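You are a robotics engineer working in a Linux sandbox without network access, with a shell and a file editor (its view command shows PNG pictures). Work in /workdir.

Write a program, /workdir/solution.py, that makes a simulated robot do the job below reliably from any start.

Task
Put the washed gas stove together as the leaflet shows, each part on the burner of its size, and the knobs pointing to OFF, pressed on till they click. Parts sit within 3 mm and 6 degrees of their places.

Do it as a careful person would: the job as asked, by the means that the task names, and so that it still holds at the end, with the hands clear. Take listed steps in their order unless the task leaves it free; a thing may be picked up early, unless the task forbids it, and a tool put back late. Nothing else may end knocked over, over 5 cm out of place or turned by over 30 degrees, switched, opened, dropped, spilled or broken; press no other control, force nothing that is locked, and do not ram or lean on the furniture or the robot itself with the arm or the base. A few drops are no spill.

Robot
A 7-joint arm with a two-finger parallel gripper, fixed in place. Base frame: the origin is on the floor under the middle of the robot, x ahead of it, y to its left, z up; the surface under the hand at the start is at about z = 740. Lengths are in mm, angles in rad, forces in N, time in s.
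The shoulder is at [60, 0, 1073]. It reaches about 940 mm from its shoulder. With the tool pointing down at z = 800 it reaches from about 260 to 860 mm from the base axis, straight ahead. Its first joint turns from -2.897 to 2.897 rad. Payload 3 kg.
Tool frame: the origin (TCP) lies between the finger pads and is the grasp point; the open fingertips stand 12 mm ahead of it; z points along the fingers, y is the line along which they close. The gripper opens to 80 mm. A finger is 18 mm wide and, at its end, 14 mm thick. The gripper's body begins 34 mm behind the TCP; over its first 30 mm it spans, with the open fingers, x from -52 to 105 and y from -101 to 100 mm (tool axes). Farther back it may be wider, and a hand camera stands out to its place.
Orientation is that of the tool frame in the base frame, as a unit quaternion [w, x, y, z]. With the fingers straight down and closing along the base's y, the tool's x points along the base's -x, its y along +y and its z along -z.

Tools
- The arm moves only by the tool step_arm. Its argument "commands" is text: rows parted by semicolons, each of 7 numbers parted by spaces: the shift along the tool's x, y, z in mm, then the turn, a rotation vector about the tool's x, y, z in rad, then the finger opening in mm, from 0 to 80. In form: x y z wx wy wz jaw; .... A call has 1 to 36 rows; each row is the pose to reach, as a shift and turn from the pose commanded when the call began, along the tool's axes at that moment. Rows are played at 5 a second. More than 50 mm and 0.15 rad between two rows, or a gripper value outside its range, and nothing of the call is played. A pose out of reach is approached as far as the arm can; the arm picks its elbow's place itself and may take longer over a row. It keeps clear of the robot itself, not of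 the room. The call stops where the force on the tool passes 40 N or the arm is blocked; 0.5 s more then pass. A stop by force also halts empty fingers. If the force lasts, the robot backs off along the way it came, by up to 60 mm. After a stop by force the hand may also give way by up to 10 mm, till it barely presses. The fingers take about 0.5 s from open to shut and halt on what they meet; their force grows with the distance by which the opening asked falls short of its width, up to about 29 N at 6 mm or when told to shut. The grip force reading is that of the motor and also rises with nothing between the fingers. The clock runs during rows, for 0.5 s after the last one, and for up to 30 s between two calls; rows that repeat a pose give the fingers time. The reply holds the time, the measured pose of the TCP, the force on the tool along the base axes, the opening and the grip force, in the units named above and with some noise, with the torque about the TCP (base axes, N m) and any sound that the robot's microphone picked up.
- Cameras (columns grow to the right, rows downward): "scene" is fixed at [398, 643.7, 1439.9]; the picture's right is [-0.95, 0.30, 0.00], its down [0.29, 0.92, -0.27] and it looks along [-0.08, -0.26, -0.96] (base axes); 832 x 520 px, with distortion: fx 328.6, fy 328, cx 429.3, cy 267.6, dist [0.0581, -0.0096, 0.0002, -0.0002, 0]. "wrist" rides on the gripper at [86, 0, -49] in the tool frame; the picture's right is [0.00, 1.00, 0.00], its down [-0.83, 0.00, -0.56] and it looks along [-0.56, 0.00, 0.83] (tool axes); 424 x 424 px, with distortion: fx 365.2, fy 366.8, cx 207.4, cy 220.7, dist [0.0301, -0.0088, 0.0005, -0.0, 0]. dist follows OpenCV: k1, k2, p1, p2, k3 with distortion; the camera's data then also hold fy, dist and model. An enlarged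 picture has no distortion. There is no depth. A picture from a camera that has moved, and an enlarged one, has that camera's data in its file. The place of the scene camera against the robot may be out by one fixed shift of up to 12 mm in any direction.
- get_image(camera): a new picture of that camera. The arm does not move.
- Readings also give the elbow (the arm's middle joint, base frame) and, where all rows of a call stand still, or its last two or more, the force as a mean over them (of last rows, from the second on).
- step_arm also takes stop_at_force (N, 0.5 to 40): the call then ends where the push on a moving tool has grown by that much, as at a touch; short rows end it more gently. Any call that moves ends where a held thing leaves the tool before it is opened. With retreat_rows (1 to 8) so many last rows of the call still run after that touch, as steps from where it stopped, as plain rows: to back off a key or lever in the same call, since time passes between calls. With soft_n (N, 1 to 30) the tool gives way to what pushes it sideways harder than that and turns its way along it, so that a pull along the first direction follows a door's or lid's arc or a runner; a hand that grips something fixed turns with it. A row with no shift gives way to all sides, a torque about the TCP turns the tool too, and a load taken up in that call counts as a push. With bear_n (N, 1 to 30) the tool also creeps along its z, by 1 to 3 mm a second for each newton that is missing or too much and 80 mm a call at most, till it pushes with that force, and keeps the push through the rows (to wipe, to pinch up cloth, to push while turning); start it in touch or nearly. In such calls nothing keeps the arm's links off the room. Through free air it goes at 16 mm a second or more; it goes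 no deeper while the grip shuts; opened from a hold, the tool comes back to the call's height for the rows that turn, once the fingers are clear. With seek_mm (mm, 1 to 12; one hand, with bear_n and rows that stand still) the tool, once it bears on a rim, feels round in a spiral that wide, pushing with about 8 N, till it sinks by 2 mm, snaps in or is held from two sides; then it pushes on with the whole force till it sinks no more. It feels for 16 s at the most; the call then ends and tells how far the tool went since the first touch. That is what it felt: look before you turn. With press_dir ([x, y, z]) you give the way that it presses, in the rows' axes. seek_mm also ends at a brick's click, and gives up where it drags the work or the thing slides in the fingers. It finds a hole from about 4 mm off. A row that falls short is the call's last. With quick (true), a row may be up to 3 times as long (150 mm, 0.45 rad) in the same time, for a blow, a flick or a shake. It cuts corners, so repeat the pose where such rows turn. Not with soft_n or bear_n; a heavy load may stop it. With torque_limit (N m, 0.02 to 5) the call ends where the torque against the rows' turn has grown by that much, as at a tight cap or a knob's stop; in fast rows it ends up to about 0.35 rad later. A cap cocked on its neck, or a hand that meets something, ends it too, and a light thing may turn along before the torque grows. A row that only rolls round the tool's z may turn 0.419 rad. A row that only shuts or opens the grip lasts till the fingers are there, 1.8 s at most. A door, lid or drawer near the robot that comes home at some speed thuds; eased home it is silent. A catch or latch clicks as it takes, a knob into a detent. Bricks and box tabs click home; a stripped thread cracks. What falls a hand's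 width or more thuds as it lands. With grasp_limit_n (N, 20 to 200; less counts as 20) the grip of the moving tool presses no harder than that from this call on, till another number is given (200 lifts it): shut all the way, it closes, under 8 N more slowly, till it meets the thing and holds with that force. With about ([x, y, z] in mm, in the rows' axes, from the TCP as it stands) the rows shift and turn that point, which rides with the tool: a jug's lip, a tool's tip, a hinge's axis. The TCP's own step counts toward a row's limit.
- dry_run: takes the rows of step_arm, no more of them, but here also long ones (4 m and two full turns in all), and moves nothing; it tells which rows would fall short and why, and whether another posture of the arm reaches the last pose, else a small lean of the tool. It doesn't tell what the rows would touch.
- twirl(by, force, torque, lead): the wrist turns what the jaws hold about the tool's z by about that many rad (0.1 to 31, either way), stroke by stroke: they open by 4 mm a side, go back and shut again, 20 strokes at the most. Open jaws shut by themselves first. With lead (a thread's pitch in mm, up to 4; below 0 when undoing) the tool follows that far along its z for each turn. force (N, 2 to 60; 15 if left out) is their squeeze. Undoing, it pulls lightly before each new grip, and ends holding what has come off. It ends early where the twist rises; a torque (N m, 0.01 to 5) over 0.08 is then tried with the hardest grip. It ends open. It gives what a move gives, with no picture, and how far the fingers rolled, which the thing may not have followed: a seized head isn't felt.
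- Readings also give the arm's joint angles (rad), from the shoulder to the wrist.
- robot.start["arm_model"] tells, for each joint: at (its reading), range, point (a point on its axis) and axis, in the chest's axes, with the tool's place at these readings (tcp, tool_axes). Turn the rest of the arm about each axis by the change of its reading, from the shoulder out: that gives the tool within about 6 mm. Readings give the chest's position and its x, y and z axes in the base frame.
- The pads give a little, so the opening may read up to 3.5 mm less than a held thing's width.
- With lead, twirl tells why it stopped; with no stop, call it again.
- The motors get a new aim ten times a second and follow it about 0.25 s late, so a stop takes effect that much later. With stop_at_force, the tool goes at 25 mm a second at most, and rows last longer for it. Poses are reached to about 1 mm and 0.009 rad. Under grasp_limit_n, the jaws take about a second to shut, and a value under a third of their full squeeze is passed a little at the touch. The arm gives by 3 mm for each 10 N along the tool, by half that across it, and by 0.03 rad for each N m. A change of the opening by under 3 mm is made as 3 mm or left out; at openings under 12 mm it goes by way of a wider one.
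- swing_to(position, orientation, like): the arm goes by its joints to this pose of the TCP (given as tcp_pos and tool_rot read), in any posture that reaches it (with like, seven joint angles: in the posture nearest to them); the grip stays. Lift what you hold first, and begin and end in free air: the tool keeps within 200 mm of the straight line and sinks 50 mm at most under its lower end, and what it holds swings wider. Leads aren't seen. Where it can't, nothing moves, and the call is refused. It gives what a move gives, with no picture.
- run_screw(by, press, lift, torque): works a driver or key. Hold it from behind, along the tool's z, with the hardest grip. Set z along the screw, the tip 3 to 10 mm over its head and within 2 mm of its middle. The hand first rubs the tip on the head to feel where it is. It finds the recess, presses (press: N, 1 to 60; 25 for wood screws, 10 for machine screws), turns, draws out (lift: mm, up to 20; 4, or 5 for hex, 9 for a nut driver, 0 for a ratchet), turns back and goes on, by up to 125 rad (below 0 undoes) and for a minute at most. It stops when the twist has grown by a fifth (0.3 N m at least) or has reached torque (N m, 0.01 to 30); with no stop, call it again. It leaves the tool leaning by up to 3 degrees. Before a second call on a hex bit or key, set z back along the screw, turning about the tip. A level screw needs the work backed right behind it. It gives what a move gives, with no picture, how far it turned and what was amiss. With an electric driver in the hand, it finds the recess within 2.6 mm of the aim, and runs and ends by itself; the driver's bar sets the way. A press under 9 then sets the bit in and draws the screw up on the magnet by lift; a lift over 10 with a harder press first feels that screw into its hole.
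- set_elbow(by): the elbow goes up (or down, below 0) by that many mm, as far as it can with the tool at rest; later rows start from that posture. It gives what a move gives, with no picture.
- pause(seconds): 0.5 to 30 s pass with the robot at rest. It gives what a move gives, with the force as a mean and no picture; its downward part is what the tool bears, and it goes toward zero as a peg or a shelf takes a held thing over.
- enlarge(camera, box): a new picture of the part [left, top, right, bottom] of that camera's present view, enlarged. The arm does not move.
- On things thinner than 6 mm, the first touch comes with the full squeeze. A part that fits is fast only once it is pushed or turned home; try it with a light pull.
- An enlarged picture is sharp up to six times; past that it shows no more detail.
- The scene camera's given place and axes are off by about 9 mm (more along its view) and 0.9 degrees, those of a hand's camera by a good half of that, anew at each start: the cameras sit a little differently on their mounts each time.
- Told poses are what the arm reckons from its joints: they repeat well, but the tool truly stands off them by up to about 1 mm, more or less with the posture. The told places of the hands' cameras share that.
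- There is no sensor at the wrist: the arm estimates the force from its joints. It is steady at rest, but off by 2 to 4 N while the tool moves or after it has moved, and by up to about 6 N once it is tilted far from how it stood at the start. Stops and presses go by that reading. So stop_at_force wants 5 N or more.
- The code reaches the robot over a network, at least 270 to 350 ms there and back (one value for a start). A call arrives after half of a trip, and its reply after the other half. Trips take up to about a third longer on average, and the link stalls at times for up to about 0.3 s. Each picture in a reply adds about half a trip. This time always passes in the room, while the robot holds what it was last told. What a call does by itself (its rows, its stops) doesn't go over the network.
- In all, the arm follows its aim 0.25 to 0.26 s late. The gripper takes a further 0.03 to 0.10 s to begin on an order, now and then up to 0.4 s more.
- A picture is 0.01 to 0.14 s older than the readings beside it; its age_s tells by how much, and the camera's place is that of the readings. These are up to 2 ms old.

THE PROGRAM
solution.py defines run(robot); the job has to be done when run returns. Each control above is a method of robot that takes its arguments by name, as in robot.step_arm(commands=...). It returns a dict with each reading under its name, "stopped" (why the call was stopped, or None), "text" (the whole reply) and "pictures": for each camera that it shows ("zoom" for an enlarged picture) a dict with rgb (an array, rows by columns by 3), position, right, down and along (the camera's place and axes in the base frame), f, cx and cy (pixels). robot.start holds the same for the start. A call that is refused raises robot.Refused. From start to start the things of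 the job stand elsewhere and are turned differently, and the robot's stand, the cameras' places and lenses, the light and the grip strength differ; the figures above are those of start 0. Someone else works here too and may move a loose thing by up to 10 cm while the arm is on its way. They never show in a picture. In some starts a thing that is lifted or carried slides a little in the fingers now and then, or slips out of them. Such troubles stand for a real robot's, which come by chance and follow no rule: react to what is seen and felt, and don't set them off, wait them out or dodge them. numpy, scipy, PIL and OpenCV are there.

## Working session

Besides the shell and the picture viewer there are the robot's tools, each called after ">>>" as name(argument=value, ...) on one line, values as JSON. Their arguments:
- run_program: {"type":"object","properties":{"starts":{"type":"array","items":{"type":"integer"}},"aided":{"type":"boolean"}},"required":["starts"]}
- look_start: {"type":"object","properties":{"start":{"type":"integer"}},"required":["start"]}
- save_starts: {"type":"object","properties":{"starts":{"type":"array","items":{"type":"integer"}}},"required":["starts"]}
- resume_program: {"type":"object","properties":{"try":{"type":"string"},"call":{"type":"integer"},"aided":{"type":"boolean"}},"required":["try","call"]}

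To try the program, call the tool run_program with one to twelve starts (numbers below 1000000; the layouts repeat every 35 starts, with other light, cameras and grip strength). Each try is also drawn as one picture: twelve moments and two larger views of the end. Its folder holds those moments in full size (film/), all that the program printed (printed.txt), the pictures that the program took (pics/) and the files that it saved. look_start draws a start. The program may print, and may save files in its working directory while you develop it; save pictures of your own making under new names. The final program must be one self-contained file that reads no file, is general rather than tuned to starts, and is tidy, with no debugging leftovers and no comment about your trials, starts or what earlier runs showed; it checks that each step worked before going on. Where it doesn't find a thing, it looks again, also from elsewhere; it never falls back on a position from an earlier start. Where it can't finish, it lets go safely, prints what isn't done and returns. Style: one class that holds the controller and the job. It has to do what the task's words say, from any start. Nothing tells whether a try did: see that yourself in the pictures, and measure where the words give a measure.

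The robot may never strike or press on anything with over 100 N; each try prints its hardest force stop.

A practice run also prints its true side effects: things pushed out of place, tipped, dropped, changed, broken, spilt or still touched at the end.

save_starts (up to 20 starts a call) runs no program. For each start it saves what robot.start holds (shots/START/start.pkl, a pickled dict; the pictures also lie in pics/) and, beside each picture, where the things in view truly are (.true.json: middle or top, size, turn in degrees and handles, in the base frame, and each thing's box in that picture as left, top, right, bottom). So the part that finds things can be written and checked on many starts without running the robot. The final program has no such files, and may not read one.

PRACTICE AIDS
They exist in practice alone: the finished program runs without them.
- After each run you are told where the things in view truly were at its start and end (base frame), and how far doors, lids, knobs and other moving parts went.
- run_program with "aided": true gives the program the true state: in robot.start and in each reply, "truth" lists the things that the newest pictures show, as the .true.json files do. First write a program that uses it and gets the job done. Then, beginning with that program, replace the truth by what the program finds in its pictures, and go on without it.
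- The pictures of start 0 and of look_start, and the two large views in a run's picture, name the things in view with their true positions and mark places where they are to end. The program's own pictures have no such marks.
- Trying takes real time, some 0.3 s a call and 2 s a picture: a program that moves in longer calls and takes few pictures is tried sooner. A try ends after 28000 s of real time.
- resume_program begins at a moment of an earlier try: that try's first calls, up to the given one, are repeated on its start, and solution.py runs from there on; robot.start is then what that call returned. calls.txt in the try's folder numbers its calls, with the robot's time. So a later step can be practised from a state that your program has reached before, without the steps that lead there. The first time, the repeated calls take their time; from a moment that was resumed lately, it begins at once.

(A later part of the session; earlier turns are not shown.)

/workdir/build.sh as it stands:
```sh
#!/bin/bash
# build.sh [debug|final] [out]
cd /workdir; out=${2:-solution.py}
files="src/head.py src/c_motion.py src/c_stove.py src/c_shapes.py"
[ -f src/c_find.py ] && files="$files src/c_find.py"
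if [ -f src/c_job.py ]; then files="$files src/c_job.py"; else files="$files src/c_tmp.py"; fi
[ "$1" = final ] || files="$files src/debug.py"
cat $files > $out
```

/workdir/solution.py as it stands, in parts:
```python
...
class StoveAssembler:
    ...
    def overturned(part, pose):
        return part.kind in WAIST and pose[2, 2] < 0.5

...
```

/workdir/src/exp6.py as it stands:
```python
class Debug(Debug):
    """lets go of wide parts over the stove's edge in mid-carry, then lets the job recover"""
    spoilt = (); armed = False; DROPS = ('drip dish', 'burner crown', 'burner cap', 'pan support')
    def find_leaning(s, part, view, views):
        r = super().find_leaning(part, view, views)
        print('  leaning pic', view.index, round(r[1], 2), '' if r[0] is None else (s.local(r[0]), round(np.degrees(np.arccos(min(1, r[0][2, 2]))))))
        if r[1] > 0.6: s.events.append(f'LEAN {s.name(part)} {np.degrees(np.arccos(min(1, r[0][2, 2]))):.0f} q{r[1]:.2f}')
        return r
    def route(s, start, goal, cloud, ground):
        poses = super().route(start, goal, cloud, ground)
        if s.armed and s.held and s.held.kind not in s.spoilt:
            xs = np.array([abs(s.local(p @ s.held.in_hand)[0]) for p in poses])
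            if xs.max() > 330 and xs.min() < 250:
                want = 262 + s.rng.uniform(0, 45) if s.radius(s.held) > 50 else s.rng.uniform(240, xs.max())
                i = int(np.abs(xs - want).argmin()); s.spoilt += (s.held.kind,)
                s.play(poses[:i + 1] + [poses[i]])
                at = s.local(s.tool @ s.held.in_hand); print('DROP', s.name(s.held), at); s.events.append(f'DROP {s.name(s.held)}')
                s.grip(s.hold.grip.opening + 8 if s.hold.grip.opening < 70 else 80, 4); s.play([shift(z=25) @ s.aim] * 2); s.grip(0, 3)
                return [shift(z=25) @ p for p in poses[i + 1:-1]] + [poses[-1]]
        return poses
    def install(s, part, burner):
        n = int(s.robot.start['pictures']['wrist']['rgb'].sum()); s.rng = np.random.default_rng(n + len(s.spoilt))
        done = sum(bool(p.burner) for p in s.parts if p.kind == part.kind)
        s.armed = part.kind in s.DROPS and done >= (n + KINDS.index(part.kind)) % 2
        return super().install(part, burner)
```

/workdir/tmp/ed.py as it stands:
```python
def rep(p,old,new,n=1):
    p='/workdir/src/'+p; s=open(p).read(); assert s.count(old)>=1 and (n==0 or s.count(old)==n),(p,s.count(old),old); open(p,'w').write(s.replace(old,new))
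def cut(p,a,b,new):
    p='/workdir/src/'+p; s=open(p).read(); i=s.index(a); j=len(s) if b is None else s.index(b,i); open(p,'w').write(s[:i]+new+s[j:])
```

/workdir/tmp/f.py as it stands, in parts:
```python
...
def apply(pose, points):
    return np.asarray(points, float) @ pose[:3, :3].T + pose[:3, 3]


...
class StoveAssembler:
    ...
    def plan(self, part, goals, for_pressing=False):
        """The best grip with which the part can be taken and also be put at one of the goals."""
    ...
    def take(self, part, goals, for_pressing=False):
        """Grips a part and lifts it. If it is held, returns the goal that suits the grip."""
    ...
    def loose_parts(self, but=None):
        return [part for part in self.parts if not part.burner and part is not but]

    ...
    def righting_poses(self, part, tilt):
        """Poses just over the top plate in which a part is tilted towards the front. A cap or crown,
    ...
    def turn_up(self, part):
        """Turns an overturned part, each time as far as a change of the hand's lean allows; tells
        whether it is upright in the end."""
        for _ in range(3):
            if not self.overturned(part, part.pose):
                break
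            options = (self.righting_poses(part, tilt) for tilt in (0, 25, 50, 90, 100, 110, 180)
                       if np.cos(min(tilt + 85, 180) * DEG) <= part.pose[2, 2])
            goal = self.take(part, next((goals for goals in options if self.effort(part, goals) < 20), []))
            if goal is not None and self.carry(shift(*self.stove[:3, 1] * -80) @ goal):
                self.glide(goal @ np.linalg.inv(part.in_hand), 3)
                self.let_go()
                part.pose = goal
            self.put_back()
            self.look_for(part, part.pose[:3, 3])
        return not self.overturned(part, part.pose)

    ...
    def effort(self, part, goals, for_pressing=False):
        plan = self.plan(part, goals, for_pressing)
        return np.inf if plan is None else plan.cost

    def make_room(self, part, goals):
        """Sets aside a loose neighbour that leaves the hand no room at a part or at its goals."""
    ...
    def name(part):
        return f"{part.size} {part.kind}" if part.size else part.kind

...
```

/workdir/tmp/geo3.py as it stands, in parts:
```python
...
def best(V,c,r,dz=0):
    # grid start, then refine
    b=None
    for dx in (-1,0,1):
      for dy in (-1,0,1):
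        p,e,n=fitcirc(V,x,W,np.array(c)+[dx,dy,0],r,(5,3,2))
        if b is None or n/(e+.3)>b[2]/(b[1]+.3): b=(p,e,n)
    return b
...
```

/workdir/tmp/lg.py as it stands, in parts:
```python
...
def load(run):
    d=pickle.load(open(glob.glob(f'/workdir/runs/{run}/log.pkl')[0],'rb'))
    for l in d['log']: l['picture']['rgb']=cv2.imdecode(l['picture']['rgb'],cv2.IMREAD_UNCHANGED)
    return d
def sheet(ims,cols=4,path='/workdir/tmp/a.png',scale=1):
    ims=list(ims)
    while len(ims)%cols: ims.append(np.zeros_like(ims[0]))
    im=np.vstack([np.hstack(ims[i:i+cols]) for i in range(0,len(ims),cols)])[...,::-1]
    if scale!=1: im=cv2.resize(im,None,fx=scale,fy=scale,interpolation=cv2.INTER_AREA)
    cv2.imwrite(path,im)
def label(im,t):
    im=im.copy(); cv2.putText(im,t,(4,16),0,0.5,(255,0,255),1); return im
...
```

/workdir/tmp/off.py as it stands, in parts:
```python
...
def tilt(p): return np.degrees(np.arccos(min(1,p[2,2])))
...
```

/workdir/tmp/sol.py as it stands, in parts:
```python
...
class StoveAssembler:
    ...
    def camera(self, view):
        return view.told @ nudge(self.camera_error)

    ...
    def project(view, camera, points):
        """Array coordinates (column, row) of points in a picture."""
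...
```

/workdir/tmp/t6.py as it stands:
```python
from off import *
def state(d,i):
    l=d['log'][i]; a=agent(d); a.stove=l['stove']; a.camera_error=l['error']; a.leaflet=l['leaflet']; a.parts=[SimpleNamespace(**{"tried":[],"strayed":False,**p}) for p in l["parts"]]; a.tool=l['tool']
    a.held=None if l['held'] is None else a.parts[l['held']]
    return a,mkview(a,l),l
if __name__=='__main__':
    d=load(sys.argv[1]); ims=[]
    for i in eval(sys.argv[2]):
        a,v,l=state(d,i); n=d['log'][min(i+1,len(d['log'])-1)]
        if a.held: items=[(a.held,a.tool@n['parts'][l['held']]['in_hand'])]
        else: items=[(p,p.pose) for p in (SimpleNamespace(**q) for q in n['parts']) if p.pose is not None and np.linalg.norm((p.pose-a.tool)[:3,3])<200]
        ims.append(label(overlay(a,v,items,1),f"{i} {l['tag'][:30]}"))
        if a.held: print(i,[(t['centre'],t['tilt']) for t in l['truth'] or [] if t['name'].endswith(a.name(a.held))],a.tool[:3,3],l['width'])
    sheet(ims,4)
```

>>> run_program(starts=[19,2,9,16,28,31], aided=true)

```text
start 19: the program ran to its end; ended at 2744 s after 849 calls; force stops 0; side effects: none; picture: runs/045_start19/film.png
truly, at the start (base frame, mm): gas stove middle [417.0, 389.0, 782.0], turned -45.0 degrees; large drip dish middle [839.0, 52.0, 754.0], turned -45.0 degrees; large burner crown middle [223.0, 760.0, 758.0], turned -45.0 degrees; large burner cap middle [706.0, 100.0, 755.0], turned 144.0 degrees; pan support middle [-21.0, 700.0, 775.0], turned -45.0 degrees; small drip dish middle [689.0, -84.0, 754.0], turned 134.0 degrees; small burner crown middle [12.0, 540.0, 754.0], turned -69.0 degrees; small burner cap middle [721.0, 226.0, 755.0], turned -45.0 degrees; pan support middle [156.0,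 643.0, 775.0], turned -30.0 degrees; medium drip dish middle [573.0, 33.0, 754.0], turned 1.0 degrees; medium burner crown middle [93.0, 525.0, 758.0], turned -45.0 degrees; medium burner cap middle [658.0, 177.0, 755.0], turned -45.0 degrees; pan support middle [99.0, 820.0, 775.0], turned -15.0 degrees; stove knob middle [303.0, 723.0, 761.0], turned 47.0 degrees; stove knob middle [776.0, 281.0, 761.0], turned -158.0 degrees; stove knob middle [690.0, 372.0, 753.0], turned -128.0 degrees
truly, at the end (base frame, mm): gas stove middle [417.0, 389.0, 782.0], turned -45.0 degrees; large drip dish middle [315.0, 528.0, 812.0], turned -117.0 degrees; large burner crown middle [316.0, 528.0, 826.0], turned -105.0 degrees; large burner cap middle [680.0, 231.0, 755.0], turned -4.0 degrees; pan support middle [-21.0, 700.0, 775.0], turned -45.0 degrees; small drip dish middle [437.0, 408.0, 812.0], turned 45.0 degrees; small burner cap middle [436.0, 408.0, 837.0], turned -66.0 degrees; pan support middle [156.0, 643.0, 775.0], turned -30.0 degrees; medium drip dish middle [557.0, 287.0, 812.0], turned -39.0 degrees; medium burner crown middle [557.0, 287.0, 826.0], turned -150.0 degrees; medium burner cap middle [595.0, 173.0, 754.0], turned -19.0 degrees; pan support middle [99.0, 820.0, 775.0], turned -15.0 degrees; stove knob middle [303.0, 723.0, 761.0], turned 47.0 degrees; stove knob middle [779.0, 281.0, 761.0], turned -148.0 degrees; stove knob middle [411.0, 262.0, 819.0], turned -121.0 degrees; drip dish board middle [742.0, 85.0, 744.0], turned -45.0 degrees
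 Not done: large burner cap, medium burner cap, pan support, pan support, pan support, knob, knob, knob aside, lookfor large dish x2, LEAN large dish 0 q0.84, DROP large dish, LEAN large dish 7 q0.91, FAIL large dish, DROP small crown, lookfor small crown, FAIL small crown, DROP large cap, lookfor large cap x19, FAIL large cap x7, lookfor medium cap x5, LEAN medium cap 26 q0.61, FAIL medium cap x7, room medium cap x5
calls 849 pics 371 sim 2743.8 cpu 1629

start 2: the program ran to its end; ended at 1875 s after 698 calls; force stops 0; side effects: none; picture: runs/045_start2/film.png
truly, at the start (base frame, mm): gas stove middle [417.0, 318.0, 782.0], turned -45.0 degrees; large drip dish middle [839.0, -19.0, 754.0], turned -45.0 degrees; large burner crown middle [223.0, 689.0, 758.0], turned -45.0 degrees; large burner cap middle [732.0, 46.0, 755.0], turned -45.0 degrees; pan support middle [-21.0, 629.0, 775.0], turned -45.0 degrees; small drip dish middle [730.0, -129.0, 754.0], turned -45.0 degrees; small burner crown middle [32.0, 485.0, 758.0], turned -126.0 degrees; small burner cap middle [721.0, 156.0, 755.0], turned -45.0 degrees; pan support middle [155.0, 573.0, 775.0], turned -30.0 degrees; medium drip dish middle [612.0, -18.0, 754.0], turned -45.0 degrees; medium burner crown middle [93.0, 454.0, 758.0], turned -45.0 degrees; medium burner cap middle [658.0, 106.0, 755.0], turned -45.0 degrees; pan support middle [99.0, 750.0, 775.0], turned -15.0 degrees; stove knob middle [279.0, 626.0, 761.0], turned -45.0 degrees; stove knob middle [797.0, 94.0, 761.0], turned -68.0 degrees; stove knob middle [843.0, 185.0, 760.0], turned -104.0 degrees
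truly, at the end (base frame, mm): gas stove middle [417.0, 318.0, 782.0], turned -45.0 degrees; large drip dish middle [317.0, 457.0, 812.0], turned -14.0 degrees; large burner crown middle [316.0, 457.0, 826.0], turned -75.0 degrees; large burner cap middle [317.0, 457.0, 837.0], turned 158.0 degrees; pan support middle [436.0, 336.0, 833.0], turned 45.0 degrees; small drip dish middle [436.0, 337.0, 812.0], turned -134.0 degrees; small burner crown middle [436.0, 336.0, 826.0], turned -102.0 degrees; small burner cap middle [436.0, 336.0, 837.0], turned 17.0 degrees; pan support middle [556.0, 216.0, 833.0], turned -135.0 degrees; medium drip dish middle [557.0, 217.0, 812.0], turned -85.0 degrees; medium burner crown middle [556.0, 217.0, 826.0], turned -120.0 degrees; medium burner cap middle [557.0, 216.0, 837.0], turned -48.0 degrees; pan support middle [315.0, 457.0, 833.0], turned 45.0 degrees; stove knob middle [344.0, 245.0, 823.0], turned -45.0 degrees; stove knob middle [223.0, 365.0, 823.0], turned -45.0 degrees; stove knob middle [464.0, 125.0, 823.0], turned -45.0 degrees
 The stove is put together. DROP large dish, lookfor large dish, LEAN large dish 0 q0.92, FAIL large dish, DROP small crown, lookfor small crown, LEAN small crown 1 q0.85, FAIL small crown, DROP large cap, lookfor large cap, LEAN large cap 9 q0.78, FAIL large cap, DROP pan support, lookfor pan support, LEAN pan support 28 q0.77, FAIL pan support, aside x2, lookfor knob x1
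calls 698 pics 261 sim 1875.0 cpu 724

start 9: the program ran to its end; ended at 618 s after 234 calls; force stops 0; side effects: none; picture: runs/045_start9/film.png
truly, at the start (base frame, mm): gas stove middle [488.0, 78.0, 782.0], turned -90.0 degrees; large drip dish middle [530.0, -457.0, 754.0], turned -90.0 degrees; large burner crown middle [597.0, 475.0, 758.0], turned -92.0 degrees; large burner cap middle [488.0, -340.0, 755.0], turned 77.0 degrees; pan support middle [387.0, 613.0, 775.0], turned -92.0 degrees; small drip dish middle [375.0, -457.0, 754.0], turned -90.0 degrees; small burner crown middle [318.0, 478.0, 758.0], turned -108.0 degrees; small burner cap middle [570.0, -250.0, 755.0], turned -90.0 degrees; pan support middle [465.0, 444.0, 775.0], turned -77.0 degrees; medium drip dish middle [370.0, -295.0, 754.0], turned -90.0 degrees; medium burner crown middle [325.0, 409.0, 758.0], turned -93.0 degrees; medium burner cap middle [490.0, -240.0, 755.0], turned -90.0 degrees; pan support middle [556.0, 606.0, 775.0], turned -62.0 degrees; stove knob middle [588.0, 390.0, 761.0], turned -92.0 degrees; stove knob middle [666.0, -220.0, 761.0], turned 164.0 degrees; stove knob middle [659.0, -405.0, 761.0], turned 168.0 degrees
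truly, at the end (base frame, mm): gas stove middle [488.0, 78.0, 782.0], turned -90.0 degrees; large burner cap middle [488.0, -340.0, 755.0], turned 77.0 degrees; pan support middle [387.0, 613.0, 775.0], turned -92.0 degrees; small burner crown middle [318.0, 478.0, 758.0], turned -108.0 degrees; small burner cap middle [570.0, -250.0, 755.0], turned -90.0 degrees; pan support middle [465.0, 444.0, 775.0], turned -77.0 degrees; medium burner crown middle [325.0, 409.0, 758.0], turned -93.0 degrees; medium burner cap middle [490.0, -240.0, 755.0], turned -90.0 degrees; pan support middle [556.0, 606.0, 775.0], turned -62.0 degrees; stove knob middle [666.0, -220.0, 761.0], turned 164.0 degrees; stove knob middle [659.0, -405.0, 761.0], turned 168.0 degrees; drip dish board middle [485.0, -365.0, 744.0], turned -90.0 degrees
 Not done: large burner crown, small burner crown, medium burner crown, large burner cap, small burner cap, medium burner cap, pan support, pan support, pan support, knob, knob, knob DROP small dish, lookfor small dish, LEAN small dish 26 q0.87, FAIL small dish, lookfor medium dish, LEAN medium dish 0 q0.87, FAIL medium dish, DROP large crown, lookfor large crown x1
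calls 234 pics 94 sim 617.6 cpu 463

start 16: the program ran to its end; ended at 1451 s after 560 calls; force stops 0; side effects: none; picture: runs/045_start16/film.png
truly, at the start (base frame, mm): gas stove middle [453.0, 283.0, 782.0], turned -45.0 degrees; large drip dish middle [875.0, -54.0, 754.0], turned -45.0 degrees; large burner crown middle [258.0, 654.0, 758.0], turned -45.0 degrees; large burner cap middle [767.0, 11.0, 755.0], turned -45.0 degrees; pan support middle [14.0, 594.0, 775.0], turned -45.0 degrees; small drip dish middle [765.0, -164.0, 754.0], turned -45.0 degrees; small burner crown middle [67.0, 477.0, 758.0], turned -45.0 degrees; small burner cap middle [757.0, 120.0, 755.0], turned -45.0 degrees; pan support middle [191.0, 537.0, 775.0], turned -30.0 degrees; medium drip dish middle [623.0, -86.0, 754.0], turned 140.0 degrees; medium burner crown middle [105.0, 391.0, 758.0], turned 15.0 degrees; medium burner cap middle [682.0, 58.0, 755.0], turned 46.0 degrees; pan support middle [134.0, 714.0, 775.0], turned -15.0 degrees; stove knob middle [352.0, 607.0, 761.0], turned 166.0 degrees; stove knob middle [824.0, 161.0, 761.0], turned 57.0 degrees; stove knob middle [817.0, 74.0, 761.0], turned -60.0 degrees
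truly, at the end (base frame, mm): gas stove middle [453.0, 283.0, 782.0], turned -45.0 degrees; large drip dish middle [350.0, 422.0, 812.0], turned 21.0 degrees; large burner crown middle [351.0, 421.0, 826.0], turned -90.0 degrees; large burner cap middle [351.0, 421.0, 837.0], turned 17.0 degrees; pan support middle [351.0, 422.0, 833.0], turned -135.0 degrees; small drip dish middle [471.0, 302.0, 812.0], turned -126.0 degrees; small burner crown middle [471.0, 302.0, 826.0], turned -107.0 degrees; small burner cap middle [471.0, 302.0, 837.0], turned 16.0 degrees; pan support middle [592.0, 181.0, 833.0], turned -135.0 degrees; medium drip dish middle [591.0, 182.0, 812.0], turned 92.0 degrees; medium burner crown middle [591.0, 181.0, 826.0], turned -1.0 degrees; medium burner cap middle [591.0, 182.0, 837.0], turned 13.0 degrees; pan support middle [471.0, 302.0, 833.0], turned 45.0 degrees; stove knob middle [379.0, 209.0, 823.0], turned -45.0 degrees; stove knob middle [499.0, 89.0, 823.0], turned -45.0 degrees; stove knob middle [259.0, 330.0, 823.0], turned -45.0 degrees
 The stove is put together. DROP large dish, lookfor large dish, LEAN large dish 0 q0.92, FAIL large dish, DROP small crown, lookfor small crown, FAIL small crown, DROP large cap, lookfor large cap, FAIL large cap, DROP pan support, lookfor pan support, LEAN pan support 22 q0.77, FAIL pan support, aside, lookfor knob x1
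calls 560 pics 206 sim 1450.9 cpu 190

start 28: the program ran to its end; ended at 1343 s after 518 calls; force stops 0; side effects: none; picture: runs/045_start28/film.png
truly, at the start (base frame, mm): gas stove middle [470.0, 80.0, 782.0], turned -90.0 degrees; large drip dish middle [545.0, -466.0, 754.0], turned -79.0 degrees; large burner crown middle [599.0, 477.0, 758.0], turned -91.0 degrees; large burner cap middle [502.0, -332.0, 755.0], turned -90.0 degrees; pan support middle [386.0, 611.0, 775.0], turned -91.0 degrees; small drip dish middle [376.0, -453.0, 754.0], turned -90.0 degrees; small burner crown middle [339.0, 492.0, 758.0], turned -91.0 degrees; small burner cap middle [572.0, -248.0, 755.0], turned -90.0 degrees; pan support middle [468.0, 444.0, 775.0], turned -76.0 degrees; medium drip dish middle [325.0, -282.0, 754.0], turned -94.0 degrees; medium burner crown middle [326.0, 403.0, 758.0], turned -123.0 degrees; medium burner cap middle [492.0, -237.0, 755.0], turned -90.0 degrees; pan support middle [556.0, 608.0, 775.0], turned -61.0 degrees; stove knob middle [591.0, 405.0, 761.0], turned -6.0 degrees; stove knob middle [661.0, -421.0, 761.0], turned -25.0 degrees; stove knob middle [642.0, -236.0, 761.0], turned 169.0 degrees
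truly, at the end (base frame, mm): gas stove middle [470.0, 80.0, 782.0], turned -90.0 degrees; large drip dish middle [496.0, 251.0, 812.0], turned -90.0 degrees; large burner crown middle [496.0, 249.0, 826.0], turned -46.0 degrees; large burner cap middle [496.0, 250.0, 837.0], turned -165.0 degrees; pan support middle [496.0, 250.0, 833.0], turned -90.0 degrees; small drip dish middle [496.0, 80.0, 812.0], turned -111.0 degrees; small burner crown middle [496.0, 79.0, 826.0], turned -75.0 degrees; small burner cap middle [496.0, 80.0, 837.0], turned -90.0 degrees; pan support middle [495.0, -91.0, 833.0], turned -90.0 degrees; medium drip dish middle [497.0, -90.0, 812.0], turned -129.0 degrees; medium burner crown middle [495.0, -90.0, 826.0], turned 162.0 degrees; medium burner cap middle [495.0, -90.0, 837.0], turned -89.0 degrees; pan support middle [496.0, 79.0, 833.0], turned 0.0 degrees; stove knob middle [366.0, -90.0, 823.0], turned -90.0 degrees; stove knob middle [366.0, 80.0, 823.0], turned -90.0 degrees; stove knob middle [366.0, 250.0, 823.0], turned -90.0 degrees
 The stove is put together. DROP small dish, lookfor small dish, LEAN small dish 34 q0.91, FAIL small dish, DROP large crown, lookfor large crown, FAIL large crown, moved small crown, FAIL small crown, DROP pan support, lookfor pan support, LEAN pan support 34 q0.77, FAIL pan support, lookfor knob, aside x1
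calls 518 pics 184 sim 1342.9 cpu 125

start 31: the program ran to its end; ended at 951 s after 328 calls; force stops 0; side effects: none; picture: runs/045_start31/film.png
truly, at the start (base frame, mm): gas stove middle [520.0, 30.0, 782.0], turned -90.0 degrees; large drip dish middle [580.0, -507.0, 754.0], turned -90.0 degrees; large burner crown middle [645.0, 430.0, 758.0], turned -90.0 degrees; large burner cap middle [550.0, -385.0, 755.0], turned -90.0 degrees; pan support middle [430.0, 560.0, 775.0], turned -90.0 degrees; small drip dish middle [404.0, -509.0, 754.0], turned 0.0 degrees; small burner crown middle [376.0, 420.0, 758.0], turned -97.0 degrees; small burner cap middle [620.0, -300.0, 755.0], turned -90.0 degrees; pan support middle [515.0, 395.0, 775.0], turned -75.0 degrees; medium drip dish middle [420.0, -345.0, 754.0], turned -90.0 degrees; medium burner crown middle [387.0, 355.0, 758.0], turned -90.0 degrees; medium burner cap middle [540.0, -290.0, 755.0], turned -90.0 degrees; pan support middle [600.0, 560.0, 775.0], turned -60.0 degrees; stove knob middle [640.0, 345.0, 761.0], turned -90.0 degrees; stove knob middle [692.0, -413.0, 761.0], turned -177.0 degrees; stove knob middle [702.0, -478.0, 761.0], turned -138.0 degrees
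truly, at the end (base frame, mm): gas stove middle [520.0, 30.0, 782.0], turned -90.0 degrees; large drip dish middle [547.0, 200.0, 812.0], turned 3.0 degrees; large burner crown middle [606.0, 344.0, 758.0], turned 107.0 degrees; large burner cap middle [550.0, -385.0, 755.0], turned -90.0 degrees; pan support middle [430.0, 560.0, 775.0], turned -90.0 degrees; small drip dish middle [546.0, 30.0, 812.0], turned -93.0 degrees; small burner crown middle [547.0, 30.0, 826.0], turned -172.0 degrees; small burner cap middle [620.0, -300.0, 755.0], turned -90.0 degrees; pan support middle [515.0, 397.0, 775.0], turned -74.0 degrees; medium drip dish middle [547.0, -139.0, 812.0], turned -107.0 degrees; medium burner crown middle [546.0, -140.0, 826.0], turned 180.0 degrees; medium burner cap middle [540.0, -290.0, 755.0], turned -90.0 degrees; pan support middle [600.0, 560.0, 775.0], turned -60.0 degrees; stove knob middle [674.0, 381.0, 761.0], turned -136.0 degrees; stove knob middle [692.0, -413.0, 761.0], turned -177.0 degrees; stove knob middle [702.0, -478.0, 761.0], turned -138.0 degrees
 Not done: large burner crown, large burner cap, small burner cap, medium burner cap, pan support, pan support, pan support, knob, knob, knob DROP small dish, lookfor small dish, LEAN small dish 0 q0.86, FAIL small dish, DROP large crown, lookfor large crown x19, FAIL large crown x7
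calls 328 pics 139 sim 950.5 cpu 215
```

```bash
cd /workdir && echo "--31"; awk '/DROP large burner crown/{f=1} f' runs/045_start31/diag.txt | grep -v "untwist\|misplace\|put err\|load pic\|still pic" | cut -c1-130 | sed -n '1,4p;12,24p'; echo "--19"; awk '/DROP large burner cap/{f=1} f' runs/045_start19/diag.txt | grep -v "untwist\|misplace\|put err\|load pic\|still pic\|leaning pic" | cut -c1-130 | sed -n '1,3p;8,26p'; echo "--9"; awk '/DROP large burner crown/{f=1} f' runs/045_start9/diag.txt | grep -v "leaning pic.* 0.0 $" | cut -c1-100 | head -12; cd tmp; python - <<'EOF'
from t6 import *
d=load('045_start9')
print(sorted({(i,tuple(np.round(t['centre'])),t['tilt']) for i,l in enumerate(d['log']) for t in l['truth'] or [] if t['name']=='large burner crown' and i>60})[-3:])
EOF
```

```text
--31
DROP large burner crown [-273.   43.   33.]
  LOOKFOR large burner crown pic 59
  locate pic 60 q 0.59 moved [ 0.7  1.1 -0.8] vs truth [ 0.   1.  -8.7] tilt 13.0/180 dyaw 0.0
  locate pic 62 q 0.60 moved [-0.5  1.1 -2. ] vs truth [0.4 0.8 0.4] tilt 0.5/180 dyaw 0.0
  locate pic 91 q 0.91 moved [ 0.9 -0.1 -0.5] vs truth [ 0.5  0.1 -0.4] tilt 0.2/0 dyaw 0.0
  SEATED vs truth [-0.4  0.3  0. ] tilt 0.0/0 dyaw 0.0
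== medium burner crown medium [-325. -159.  -58.] call 228
  plan c5.1 lean 20->20 w54 yaw 103->76
  locate pic 92 q 0.94 moved [-0.   0.4 -0.8] vs truth [ 0.   0.6 -0.6] tilt 0.4/0 dyaw 0.0
  locate pic 96 q 0.94 moved [ 0.2 -0.4 -0.6] vs truth [ 0.9  0.  -0.5] tilt 0.5/0 dyaw 0.0
  SEATED vs truth [0.7 0.3 0. ] tilt 0.0/0 dyaw 0.0
== large burner crown large [-315.   60.  -38.] call 243
  plan NONE
  LOOKFOR large burner crown pic 97
  locate pic 98 q 0.79 moved [-0.4 -0.2  0.9] vs truth [0.3 0.6 0.2] tilt 178.9/180 dyaw 0.0
  found [-314.   60.  -38.] vs truth [0.3 0.6 0.1] tilt 179.0/180 dyaw 0.0
  plan NONE
--19
DROP large burner cap [244. -18.  44.]
  LOOKFOR large burner cap pic 98
  locate pic 109 q 0.75 moved [-4.3  0.2  3.6] vs truth [ 0.1  1.6 -0.7] tilt 179.9/180 dyaw 0.0
  locate pic 115 q 0.79 moved [ 0.1  0.7 -0.7] vs truth [-0.2  0.5 -0.3] tilt 0.0/0 dyaw 0.0
  SEATED vs truth [-0.3 -0.2  0.5] tilt 0.0/0 dyaw 0.0
== medium burner cap medium [277. -52. -66.] call 302
  plan c14.3 lean 44->44 w56 yaw -63->-60
  locate pic 116 q 0.59 moved [ 4.7 -0.5 -7.8] vs truth [  4.4   1.6 -14.3] tilt 0.0/27 dyaw 0.0
  LOOKFOR medium burner cap pic 117
  locate pic 119 q 0.55 moved [ 0.3 -1.6  2.6] vs truth [ 0.6  1.6 -2. ] tilt 28.0/27 dyaw 0.0
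  locate pic 122 q 0.67 moved [-0.2 -2.9  5. ] vs truth [ 0.6  0.1 -2.3] tilt 30.0/27 dyaw 0.0
  locate pic 137 q 0.66 moved [-0.6 -1.5  4.3] vs truth [-0.1  1.7  0. ] tilt 25.5/27 dyaw 0.0
  locate pic 139 q 0.60 moved [ 0.7  1.  -1.6] vs truth [-0.7  1.4  1. ] tilt 23.9/27 dyaw 0.0
  found [282. -52. -61.] vs truth [ 0.7  0.2 -2.3] tilt 30.0/27 dyaw 0.0
  plan c21.3 lean 38->66 w56 yaw -56->-59
  locate pic 152 q 0.69 moved [-1.1 -0.8  3.2] vs truth [-0.5  1.5 -0.1] tilt 42.2/27 dyaw 0.0
  plan c27.3 lean 24->66 w56 yaw -63->-69
  locate pic 153 q 0.61 moved [-3.4  3.4 16.4] vs truth [-0.5  1.1  3.3] tilt 179.2/27 dyaw 0.0
  plan NONE
== large burner cap large [306.  36. -43.] call 382
  plan c10.1 lean 28->51 w66 yaw 106->-13
  locate pic 155 q 0.82 moved [ 5.  -3.7  0.7] vs truth [ 4.4 -2.6  1.4] tilt 176.0/180 dyaw 0.0
--9
DROP large burner crown [-296.   45.   32.]
  LOOKFOR large burner crown pic 63
  untwist 183 1 [0.18 0.68 0.65] -> [0.26 0.65 0.53] [-0. -0.  0.]
  untwist 186 2 [0.21 0.1  0.72] -> [0.85 0.08 0.05] [-0. -0.  0.]
  untwist 200 1 [-0.01 -0.33 -0.66] -> [-0.26 -0.28 -0.42] [-0. -0.  0.]
  leaning pic 63 0.37 (array([-270.,    1.,  -23.]), 60)
  leaning pic 64 0.4 (array([-396., -208.,  -61.]), 12)
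  leaning pic 65 0.3 (array([-267.,   22.,  -43.]), 49)
  leaning pic 66 0.34 (array([-273.,    7.,  -37.]), 63)
  leaning pic 67 0.42 (array([-313., -183.,  -17.]), 48)
  leaning pic 68 0.31 (array([-71., 125., -40.]), 34)
  leaning pic 70 0.35 (array([-251.,   20.,   11.]), 55)
[(91, (np.float64(530.0), np.float64(353.0), np.float64(770.0)), 90), (92, (np.float64(530.0), np.float64(353.0), np.float64(770.0)), 90), (93, (np.float64(530.0), np.float64(353.0), np.float64(770.0)), 90)]
```

```bash
cd /workdir && awk '/== large burner cap large \[306/{f=1} f' runs/045_start19/diag.txt | grep -v "untwist\|misplace\|leaning pic" | cut -c1-120 | sed -n '1,14p'; cd tmp; export OMP_NUM_THREADS=1; python - <<'EOF'
from t6 import *
for run,i,kind in (('045_start31',100,'burner crown'),('045_start19',175,'burner cap')):
    d=load(run)
    while True:
        a,v,l=state(d,i); part=[p for p in a.parts if p.kind==kind and p.size=='large'][0]
        if part.pose is not None: break
        i+=1
    a.leaflet_half_width=216; part.tried=[]
    print(run,i,apply(np.linalg.inv(a.stove),part.pose[:3,3]).round(),round(tilt(part.pose)))
    print(' now',[round(a.effort(part,a.righting_poses(part,t)),1) for t in (100,110,180)])
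    others=sorted((o for o in a.loose_parts(part) if o.pose is not None),key=lambda o:np.linalg.norm((o.pose-part.pose)[:3,3]))[:3]
    for o in others:
        p,o.pose=o.pose,None; print('  without',a.name(o),apply(np.linalg.inv(a.stove),p[:3,3]).round(),[round(a.effort(part,a.righting_poses(part,t)),1) for t in (100,110,180)]); o.pose=p
EOF
```

```text
== large burner cap large [306.  36. -43.] call 382
  plan c10.1 lean 28->51 w66 yaw 106->-13
  locate pic 155 q 0.82 moved [ 5.  -3.7  0.7] vs truth [ 4.4 -2.6  1.4] tilt 176.0/180 dyaw 0.0
  plan c30.5 lean 30->52 w66 yaw 93->-10
  locate pic 156 q 0.83 moved [-0.3 -2.2  1. ] vs truth [ 4.2 -4.8  2.4] tilt 176.8/180 dyaw 0.0
  still pic 157 True q 0.64 
  LOOKFOR large burner cap pic 158
  locate pic 159 q 0.92 moved [ 0.1  0.2 -0.2] vs truth [0.8 0.7 1.4] tilt 176.7/180 dyaw 0.0
  found [298.  49. -42.] vs truth [0.8 0.7 1.4] tilt 176.7/180 dyaw 0.0
  plan c11.6 lean 27->52 w66 yaw 103->-12
  locate pic 160 q 0.75 moved [ 3.5 -3.9 -0. ] vs truth [ 3.8 -2.6  1.4] tilt 174.1/180 dyaw 0.0
  plan NONE
  LOOKFOR large burner cap pic 161
  locate pic 162 q 0.93 moved [ 0.1  0.1 -0.3] vs truth [0.7 0.6 1.3] tilt 176.7/180 dyaw 0.0
045_start31 100 [-315.   61.  -38.] 179
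 now [inf, inf, inf]
  without knob [-351.  128.  -58.] [inf, inf, inf]
  without pan support [-367.  -31.  -58.] [np.float64(19.3), np.float64(10.2), np.float64(4.6)]
  without pan support [-531.   54.  -58.] [inf, inf, inf]
045_start19 175 [298.  49. -43.] 178
 now [np.float64(11.6), np.float64(4.0), np.float64(1.3)]
  without knob [332. 154. -58.] [np.float64(11.6), np.float64(4.0), np.float64(1.3)]
  without knob [  85. -120.   -1.] [np.float64(10.3), np.float64(4.0), np.float64(1.3)]
  without knob [-317.  130.  -57.] [np.float64(11.6), np.float64(4.0), np.float64(1.3)]
```

```bash
cd /workdir && cat > tmp/e4.py <<'EOF'
from ed import *
rep('c_job.py','''        """Turns an overturned part, each time as far as a change of the hand's lean allows; tells
        whether it is upright in the end."""''','''        """Turns an overturned part, each time as far as a change of the hand's lean allows; tells
        whether it is upright in the end. Below the top plate, where room is tight, an easy grip comes first."""''')
rep('c_job.py','''            options = (self.righting_poses(part, tilt) for tilt in (0, 25, 50, 90, 100, 110, 180)
''','''            unturned = self.righting_poses(part, 180 if part.pose[2, 2] < -0.5 else 90)
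            if self.plan(part, unturned) is None:
                self.make_room(part, unturned)
            options = (self.righting_poses(part, tilt) for tilt in (0, 25, 50, 90, 100, 110, 180)
''')
rep('c_job.py','''            goal = self.take(part, next((goals for goals in options if self.effort(part, goals) < 20), []))
''','''            limit = 20 if part.pose[2, 3] > self.stove[2, 3] - 10 else 9
            goal = self.take(part, next((goals for goals in options if self.effort(part, goals) < limit), unturned))
''')
EOF
cd tmp && python e4.py && cd .. && ./build.sh final tmp/f.py && awk 'length>120' tmp/f.py; grep -n -A22 "def turn_up" tmp/f.py; grep -n -A12 "def make_room" tmp/f.py
```

```text
1366:    def turn_up(self, part):
1367-        """Turns an overturned part, each time as far as a change of the hand's lean allows; tells
1368-        whether it is upright in the end. Below the top plate, where room is tight, an easy grip comes first."""
1369-        for _ in range(3):
1370-            if not self.overturned(part, part.pose):
1371-                break
1372-            unturned = self.righting_poses(part, 180 if part.pose[2, 2] < -0.5 else 90)
1373-            if self.plan(part, unturned) is None:
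1374-                self.make_room(part, unturned)
1375-            options = (self.righting_poses(part, tilt) for tilt in (0, 25, 50, 90, 100, 110, 180)
1376-                       if np.cos(min(tilt + 85, 180) * DEG) <= part.pose[2, 2])
1377-            limit = 20 if part.pose[2, 3] > self.stove[2, 3] - 10 else 9
1378-            goal = self.take(part, next((goals for goals in options if self.effort(part, goals) < limit), unturned))
1379-            if goal is not None and self.carry(shift(*self.stove[:3, 1] * -80) @ goal):
1380-                self.glide(goal @ np.linalg.inv(part.in_hand), 3)
1381-                self.let_go()
1382-                part.pose = goal
1383-            self.put_back()
1384-            self.look_for(part, part.pose[:3, 3])
1385-        return not self.overturned(part, part.pose)
1386-
1387-    def set_aside(self, part):
1388-        if self.overturned(part, part.pose):
1401:    def make_room(self, part, goals):
1402-        """Sets aside a loose neighbour that leaves the hand no room at a part or at its goals."""
1403-        others = [other for other in self.loose_parts(part) if other.pose is not None]
1404-        for other in sorted(others, key=lambda other: min(np.linalg.norm((other.pose - pose)[:3, 3])
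1405-                                                          for pose in (part.pose, *goals[:1])))[:4]:
1406-            lying, other.pose = other.pose, None
1407-            in_the_way = self.plan(part, goals) is not None
1408-            other.pose = lying
1409-            if in_the_way and self.set_aside(other):
1410-                return
1411-
1412-    def rescue_knobs(self):
1413-        """Sets aside at once any knob that the assembled burners would put out of reach."""
```

```bash
cd /workdir && cat > tmp/e5.py <<'EOF'
from ed import *
rep('c_job.py','''            goal = self.take(part, next((goals for goals in options if self.effort(part, goals) < limit), unturned))
''','''            goal = self.take(part, min(options, key=lambda goals: max(self.effort(part, goals), limit)))
''')
rep('c_job.py','''        others = [other for other in self.loose_parts(part) if other.pose is not None]
        for other in sorted(others, key=lambda other: min(np''','''        others = [other for other in self.loose_parts(part)
                  if other.pose is not None and not self.overturned(other, other.pose)]
        for other in sorted(others, key=lambda other: min(np''')
EOF
cd tmp && python e5.py && cd .. && sed -i "s/DROPS = ('drip dish', 'burner crown', 'burner cap', 'pan support')/DROPS = ('burner crown', 'burner cap', 'knob')/" src/exp6.py && ./build.sh debug && cat src/exp6.py >> solution.py && python -c "import solution; print('ok')"
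```

```text
ok
```

>>> run_program(starts=[31,12,24,3,34], aided=true)

```text
start 31: the program ran to its end; ended at 1151 s after 431 calls; force stops 0; side effects: none; picture: runs/046_start31/film.png
truly, at the start (base frame, mm): gas stove middle [520.0, 30.0, 782.0], turned -90.0 degrees; large drip dish middle [580.0, -507.0, 754.0], turned -90.0 degrees; large burner crown middle [645.0, 430.0, 758.0], turned -90.0 degrees; large burner cap middle [550.0, -385.0, 755.0], turned -90.0 degrees; pan support middle [430.0, 560.0, 775.0], turned -90.0 degrees; small drip dish middle [404.0, -509.0, 754.0], turned 0.0 degrees; small burner crown middle [376.0, 420.0, 758.0], turned -97.0 degrees; small burner cap middle [620.0, -300.0, 755.0], turned -90.0 degrees; pan support middle [515.0, 395.0, 775.0], turned -75.0 degrees; medium drip dish middle [420.0, -345.0, 754.0], turned -90.0 degrees; medium burner crown middle [387.0, 355.0, 758.0], turned -90.0 degrees; medium burner cap middle [540.0, -290.0, 755.0], turned -90.0 degrees; pan support middle [600.0, 560.0, 775.0], turned -60.0 degrees; stove knob middle [640.0, 345.0, 761.0], turned -90.0 degrees; stove knob middle [692.0, -413.0, 761.0], turned -177.0 degrees; stove knob middle [702.0, -478.0, 761.0], turned -138.0 degrees
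truly, at the end (base frame, mm): gas stove middle [520.0, 30.0, 782.0], turned -90.0 degrees; large drip dish middle [546.0, 200.0, 812.0], turned -87.0 degrees; large burner crown middle [546.0, 200.0, 826.0], turned -106.0 degrees; large burner cap middle [546.0, 200.0, 837.0], turned -75.0 degrees; pan support middle [547.0, 200.0, 833.0], turned 180.0 degrees; small drip dish middle [547.0, 30.0, 812.0], turned -93.0 degrees; small burner crown middle [546.0, 30.0, 826.0], turned -97.0 degrees; small burner cap middle [547.0, 30.0, 837.0], turned -75.0 degrees; pan support middle [546.0, 30.0, 833.0], turned -89.0 degrees; medium drip dish middle [547.0, -140.0, 812.0], turned -110.0 degrees; medium burner crown middle [547.0, -140.0, 826.0], turned 180.0 degrees; medium burner cap middle [547.0, -140.0, 837.0], turned -75.0 degrees; pan support middle [546.0, -140.0, 833.0], turned 1.0 degrees; stove knob middle [416.0, 30.0, 823.0], turned -90.0 degrees; stove knob middle [416.0, -140.0, 823.0], turned -89.0 degrees; stove knob middle [416.0, 200.0, 823.0], turned -90.0 degrees
 The stove is put together. DROP large crown, lookfor large crown, FAIL large crown, not seated pan support, FAIL pan support, aside, lookfor knob x2, DROP knob, FAIL knob x1
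calls 431 pics 151 sim 1151.0 cpu 127

start 12: the program ran to its end; ended at 1409 s after 528 calls; force stops 0; side effects: none; picture: runs/046_start12/film.png
truly, at the start (base frame, mm): gas stove middle [417.0, 389.0, 782.0], turned -45.0 degrees; large drip dish middle [839.0, 52.0, 754.0], turned -45.0 degrees; large burner crown middle [223.0, 760.0, 758.0], turned -45.0 degrees; large burner cap middle [732.0, 117.0, 755.0], turned -45.0 degrees; pan support middle [-21.0, 700.0, 775.0], turned -45.0 degrees; small drip dish middle [730.0, -58.0, 754.0], turned -45.0 degrees; small burner crown middle [19.0, 555.0, 758.0], turned -165.0 degrees; small burner cap middle [721.0, 226.0, 755.0], turned -45.0 degrees; pan support middle [155.0, 643.0, 775.0], turned -30.0 degrees; medium drip dish middle [612.0, 53.0, 754.0], turned -45.0 degrees; medium burner crown middle [93.0, 525.0, 758.0], turned -45.0 degrees; medium burner cap middle [658.0, 177.0, 755.0], turned -45.0 degrees; pan support middle [99.0, 820.0, 775.0], turned -15.0 degrees; stove knob middle [314.0, 714.0, 761.0], turned -86.0 degrees; stove knob middle [880.0, 144.0, 761.0], turned -141.0 degrees; stove knob middle [824.0, 192.0, 761.0], turned -162.0 degrees
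truly, at the end (base frame, mm): gas stove middle [417.0, 389.0, 782.0], turned -45.0 degrees; large drip dish middle [315.0, 528.0, 812.0], turned -129.0 degrees; large burner crown middle [315.0, 527.0, 826.0], turned -89.0 degrees; large burner cap middle [315.0, 527.0, 837.0], turned 46.0 degrees; pan support middle [435.0, 408.0, 833.0], turned -134.0 degrees; small drip dish middle [436.0, 407.0, 812.0], turned -135.0 degrees; small burner crown middle [436.0, 407.0, 826.0], turned 133.0 degrees; small burner cap middle [436.0, 407.0, 837.0], turned -90.0 degrees; pan support middle [555.0, 287.0, 833.0], turned -135.0 degrees; medium drip dish middle [556.0, 287.0, 812.0], turned -57.0 degrees; medium burner crown middle [556.0, 286.0, 826.0], turned -125.0 degrees; medium burner cap middle [557.0, 286.0, 837.0], turned -76.0 degrees; pan support middle [316.0, 527.0, 833.0], turned 45.0 degrees; stove knob middle [223.0, 436.0, 823.0], turned -45.0 degrees; stove knob middle [344.0, 315.0, 823.0], turned -45.0 degrees; stove knob middle [464.0, 195.0, 823.0], turned -45.0 degrees
 The stove is put together. DROP small crown, lookfor small crown, FAIL small crown, DROP large cap, lookfor large cap x2, LEAN large cap 23 q0.64, FAIL large cap, FAIL medium cap, DROP knob, lookfor knob, FAIL knob, aside x1
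calls 528 pics 190 sim 1408.7 cpu 600

start 24: the program ran to its end; ended at 1633 s after 550 calls; force stops 0; side effects: none; picture: runs/046_start24/film.png
truly, at the start (base frame, mm): gas stove middle [470.0, -70.0, 782.0], turned -90.0 degrees; large drip dish middle [530.0, -607.0, 754.0], turned -90.0 degrees; large burner crown middle [595.0, 330.0, 758.0], turned -90.0 degrees; large burner cap middle [500.0, -485.0, 755.0], turned -90.0 degrees; pan support middle [380.0, 460.0, 775.0], turned -90.0 degrees; small drip dish middle [375.0, -607.0, 754.0], turned -90.0 degrees; small burner crown middle [335.0, 340.0, 758.0], turned -90.0 degrees; small burner cap middle [570.0, -400.0, 755.0], turned -90.0 degrees; pan support middle [465.0, 295.0, 775.0], turned -75.0 degrees; medium drip dish middle [338.0, -426.0, 754.0], turned 151.0 degrees; medium burner crown middle [317.0, 267.0, 758.0], turned 127.0 degrees; medium burner cap middle [490.0, -390.0, 755.0], turned -90.0 degrees; pan support middle [550.0, 460.0, 775.0], turned -60.0 degrees; stove knob middle [616.0, 255.0, 761.0], turned 60.0 degrees; stove knob middle [662.0, -471.0, 761.0], turned -122.0 degrees; stove knob middle [656.0, -532.0, 761.0], turned -22.0 degrees
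truly, at the end (base frame, mm): gas stove middle [470.0, -70.0, 782.0], turned -90.0 degrees; large drip dish middle [496.0, 101.0, 812.0], turned -143.0 degrees; large burner crown middle [495.0, 101.0, 826.0], turned -91.0 degrees; large burner cap middle [495.0, 101.0, 837.0], turned 175.0 degrees; pan support middle [497.0, -69.0, 833.0], turned 180.0 degrees; small drip dish middle [497.0, -70.0, 812.0], turned -177.0 degrees; small burner crown middle [496.0, -70.0, 826.0], turned -79.0 degrees; small burner cap middle [496.0, -69.0, 837.0], turned -90.0 degrees; pan support middle [497.0, -239.0, 833.0], turned -90.0 degrees; medium drip dish middle [496.0, -240.0, 812.0], turned 129.0 degrees; medium burner crown middle [497.0, -240.0, 826.0], turned 51.0 degrees; medium burner cap middle [497.0, -240.0, 837.0], turned -90.0 degrees; pan support middle [496.0, 101.0, 833.0], turned 0.0 degrees; stove knob middle [366.0, 100.0, 823.0], turned -90.0 degrees; stove knob middle [366.0, -70.0, 823.0], turned -90.0 degrees; stove knob middle [727.0, -545.0, 758.0], turned -24.0 degrees
 Not done: knob moved large dish, FAIL large dish, DROP small crown, lookfor small crown, FAIL small crown, DROP large cap, lookfor large cap x3, FAIL large cap, DROP knob, lookfor knob x20, FAIL knob x8, aside x2, room knob x18
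calls 550 pics 207 sim 1632.4 cpu 527

start 3: the program ran to its end; ended at 893 s after 332 calls; force stops 0; side effects: none; picture: runs/046_start3/film.png
truly, at the start (base frame, mm): gas stove middle [413.0, 308.0, 782.0], turned -44.0 degrees; large drip dish middle [839.0, -19.0, 754.0], turned -45.0 degrees; large burner crown middle [225.0, 690.0, 758.0], turned -45.0 degrees; large burner cap middle [732.0, 46.0, 755.0], turned -45.0 degrees; pan support middle [-19.0, 629.0, 775.0], turned -45.0 degrees; small drip dish middle [728.0, -144.0, 754.0], turned -62.0 degrees; small burner crown middle [5.0, 479.0, 754.0], turned -8.0 degrees; small burner cap middle [721.0, 156.0, 755.0], turned -45.0 degrees; pan support middle [158.0, 573.0, 775.0], turned -30.0 degrees; medium drip dish middle [612.0, -18.0, 754.0], turned -45.0 degrees; medium burner crown middle [97.0, 454.0, 758.0], turned -45.0 degrees; medium burner cap middle [658.0, 106.0, 755.0], turned -45.0 degrees; pan support middle [101.0, 750.0, 775.0], turned -15.0 degrees; stove knob middle [282.0, 627.0, 761.0], turned -45.0 degrees; stove knob middle [863.0, 144.0, 761.0], turned -7.0 degrees; stove knob middle [788.0, 192.0, 761.0], turned -125.0 degrees
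truly, at the end (base frame, mm): gas stove middle [413.0, 308.0, 782.0], turned -44.0 degrees; large drip dish middle [311.0, 446.0, 812.0], turned -144.0 degrees; large burner crown middle [259.0, 588.0, 758.0], turned 148.0 degrees; large burner cap middle [732.0, 46.0, 755.0], turned -45.0 degrees; pan support middle [-19.0, 629.0, 775.0], turned -45.0 degrees; small drip dish middle [431.0, 328.0, 812.0], turned -141.0 degrees; small burner crown middle [431.0, 327.0, 826.0], turned -56.0 degrees; small burner cap middle [721.0, 156.0, 755.0], turned -45.0 degrees; pan support middle [112.0, 600.0, 779.0], turned 125.0 degrees; medium drip dish middle [552.0, 207.0, 812.0], turned -56.0 degrees; medium burner crown middle [553.0, 207.0, 826.0], turned -119.0 degrees; medium burner cap middle [658.0, 106.0, 755.0], turned -45.0 degrees; pan support middle [101.0, 750.0, 775.0], turned -15.0 degrees; stove knob middle [284.0, 630.0, 761.0], turned -43.0 degrees; stove knob middle [863.0, 144.0, 761.0], turned -7.0 degrees; stove knob middle [788.0, 192.0, 761.0], turned -125.0 degrees
 Not done: large burner crown, large burner cap, small burner cap, medium burner cap, pan support, pan support, pan support, knob, knob, knob lookfor small dish, FAIL small dish, DROP large crown, lookfor large crown, FAIL large crown, room large crown, aside, DROP pan support, lookfor pan support x1
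calls 332 pics 137 sim 893.0 cpu 328

start 34: the program ran to its end; ended at 498 s after 188 calls; force stops 0; side effects: none; picture: runs/046_start34/film.png
truly, at the start (base frame, mm): gas stove middle [427.0, 392.0, 782.0], turned -45.0 degrees; large drip dish middle [839.0, 52.0, 754.0], turned -45.0 degrees; large burner crown middle [223.0, 760.0, 758.0], turned -45.0 degrees; large burner cap middle [732.0, 117.0, 755.0], turned -45.0 degrees; pan support middle [-21.0, 700.0, 775.0], turned -45.0 degrees; small drip dish middle [730.0, -58.0, 754.0], turned -45.0 degrees; small burner crown middle [32.0, 583.0, 758.0], turned -45.0 degrees; small burner cap middle [703.0, 229.0, 755.0], turned 125.0 degrees; pan support middle [156.0, 643.0, 775.0], turned -30.0 degrees; medium drip dish middle [597.0, 71.0, 754.0], turned -140.0 degrees; medium burner crown middle [76.0, 504.0, 758.0], turned -113.0 degrees; medium burner cap middle [658.0, 177.0, 755.0], turned -45.0 degrees; pan support middle [99.0, 820.0, 775.0], turned -15.0 degrees; stove knob middle [279.0, 697.0, 761.0], turned -45.0 degrees; stove knob middle [793.0, 262.0, 761.0], turned 105.0 degrees; stove knob middle [833.0, 215.0, 761.0], turned -39.0 degrees
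truly, at the end (base frame, mm): gas stove middle [427.0, 392.0, 782.0], turned -45.0 degrees; large drip dish middle [327.0, 532.0, 812.0], turned 164.0 degrees; large burner crown middle [228.0, 688.0, 778.0], turned -64.0 degrees; large burner cap middle [732.0, 117.0, 755.0], turned -45.0 degrees; pan support middle [-21.0, 700.0, 775.0], turned -45.0 degrees; small drip dish middle [446.0, 411.0, 812.0], turned -136.0 degrees; small burner crown middle [32.0, 583.0, 758.0], turned -45.0 degrees; small burner cap middle [703.0, 229.0, 755.0], turned 125.0 degrees; pan support middle [155.0, 643.0, 775.0], turned -30.0 degrees; medium drip dish middle [566.0, 289.0, 812.0], turned -150.0 degrees; medium burner crown middle [76.0, 504.0, 758.0], turned -113.0 degrees; medium burner cap middle [658.0, 177.0, 755.0], turned -45.0 degrees; pan support middle [99.0, 820.0, 775.0], turned -15.0 degrees; stove knob middle [296.0, 693.0, 761.0], turned -43.0 degrees; stove knob middle [793.0, 262.0, 761.0], turned 105.0 degrees; stove knob middle [833.0, 215.0, 761.0], turned -39.0 degrees
 Not done: large burner crown, small burner crown, medium burner crown, large burner cap, small burner cap, medium burner cap, pan support, pan support, pan support, knob, knob, knob moved large dish, FAIL large dish, DROP large crown, lookfor large crown x1
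calls 188 pics 78 sim 497.5 cpu 472
```

```bash
cd /workdir/tmp && ../build.sh debug tmp/sol.py && export OMP_NUM_THREADS=1 && python - <<'EOF'
from t6 import *
ims=[]
for run,name,c in (('046_start24','stove knob',(727,-545,758)),('046_start3','pan support',(112,600,779)),('046_start34','large burner crown',(228,688,778))):
    d=load(run); best=[]
    for i in range(len(d['log'])-32,len(d['log'])):
        a,v,l=state(d,i); px=a.project(v,a.camera(v),np.array(c,float)); best.append((np.abs(px-[212,170]).max(),i))
    l=d['log'][-1]; T=[(t['tilt']) for L in d['log'][-32:] for t in L['truth'] if t['name']==name and np.linalg.norm(np.array(t['centre'])-c)<5]
    print(run,'tilt',T[-1:],'local',apply(np.linalg.inv(a.stove),c).round())
    for _,i in sorted(best)[:2]: ims.append(label(d['log'][i]['picture']['rgb'],f'{run[4:]} {i}'))
sheet(ims,3,scale=0.75)
EOF
grep "leaning pic" ../runs/046_start34/diag.txt | sort -k4 -n -r | head -2;  grep "leaning pic" ../runs/046_start3/diag.txt | sort -k4 -n -r | head -2; tail -8 ../runs/046_start24/diag.txt | cut -c1-110
```

```text
046_start24 tilt [85] local [476. 232. -50.]
046_start3 tilt [177] local [-420.  -29.  -28.]
046_start34 tilt [90] local [-352.   39.  -27.]
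  leaning pic 53 0.47 (array([-354.,   45.,  -41.]), 63)
  leaning pic 47 0.45 (array([-359.,   45.,  -50.]), 60)
  leaning pic 49 0.58 (array([528., -97., -64.]), 8)
  leaning pic 120 0.53 (array([-418.,  -28.,   -7.]), 3)
  found [490. 228. -50.] vs truth [-0.6 -0.7  0.5] tilt 85.3/85 dyaw -53.8
  MAKEROOM
  plan NONE
  LOOKFOR knob pic 204
  locate pic 205 q 0.90 moved [ 0.7 -0.2 -1.1] vs truth [-0.8 -0.6  0.8] tilt 84.9/85 dyaw -53.7
  found [489. 228. -50.] vs truth [-0.8 -0.6  0.8] tilt 85.1/85 dyaw -53.6
Stopped: the knob could not be seated
Not done: knob
```

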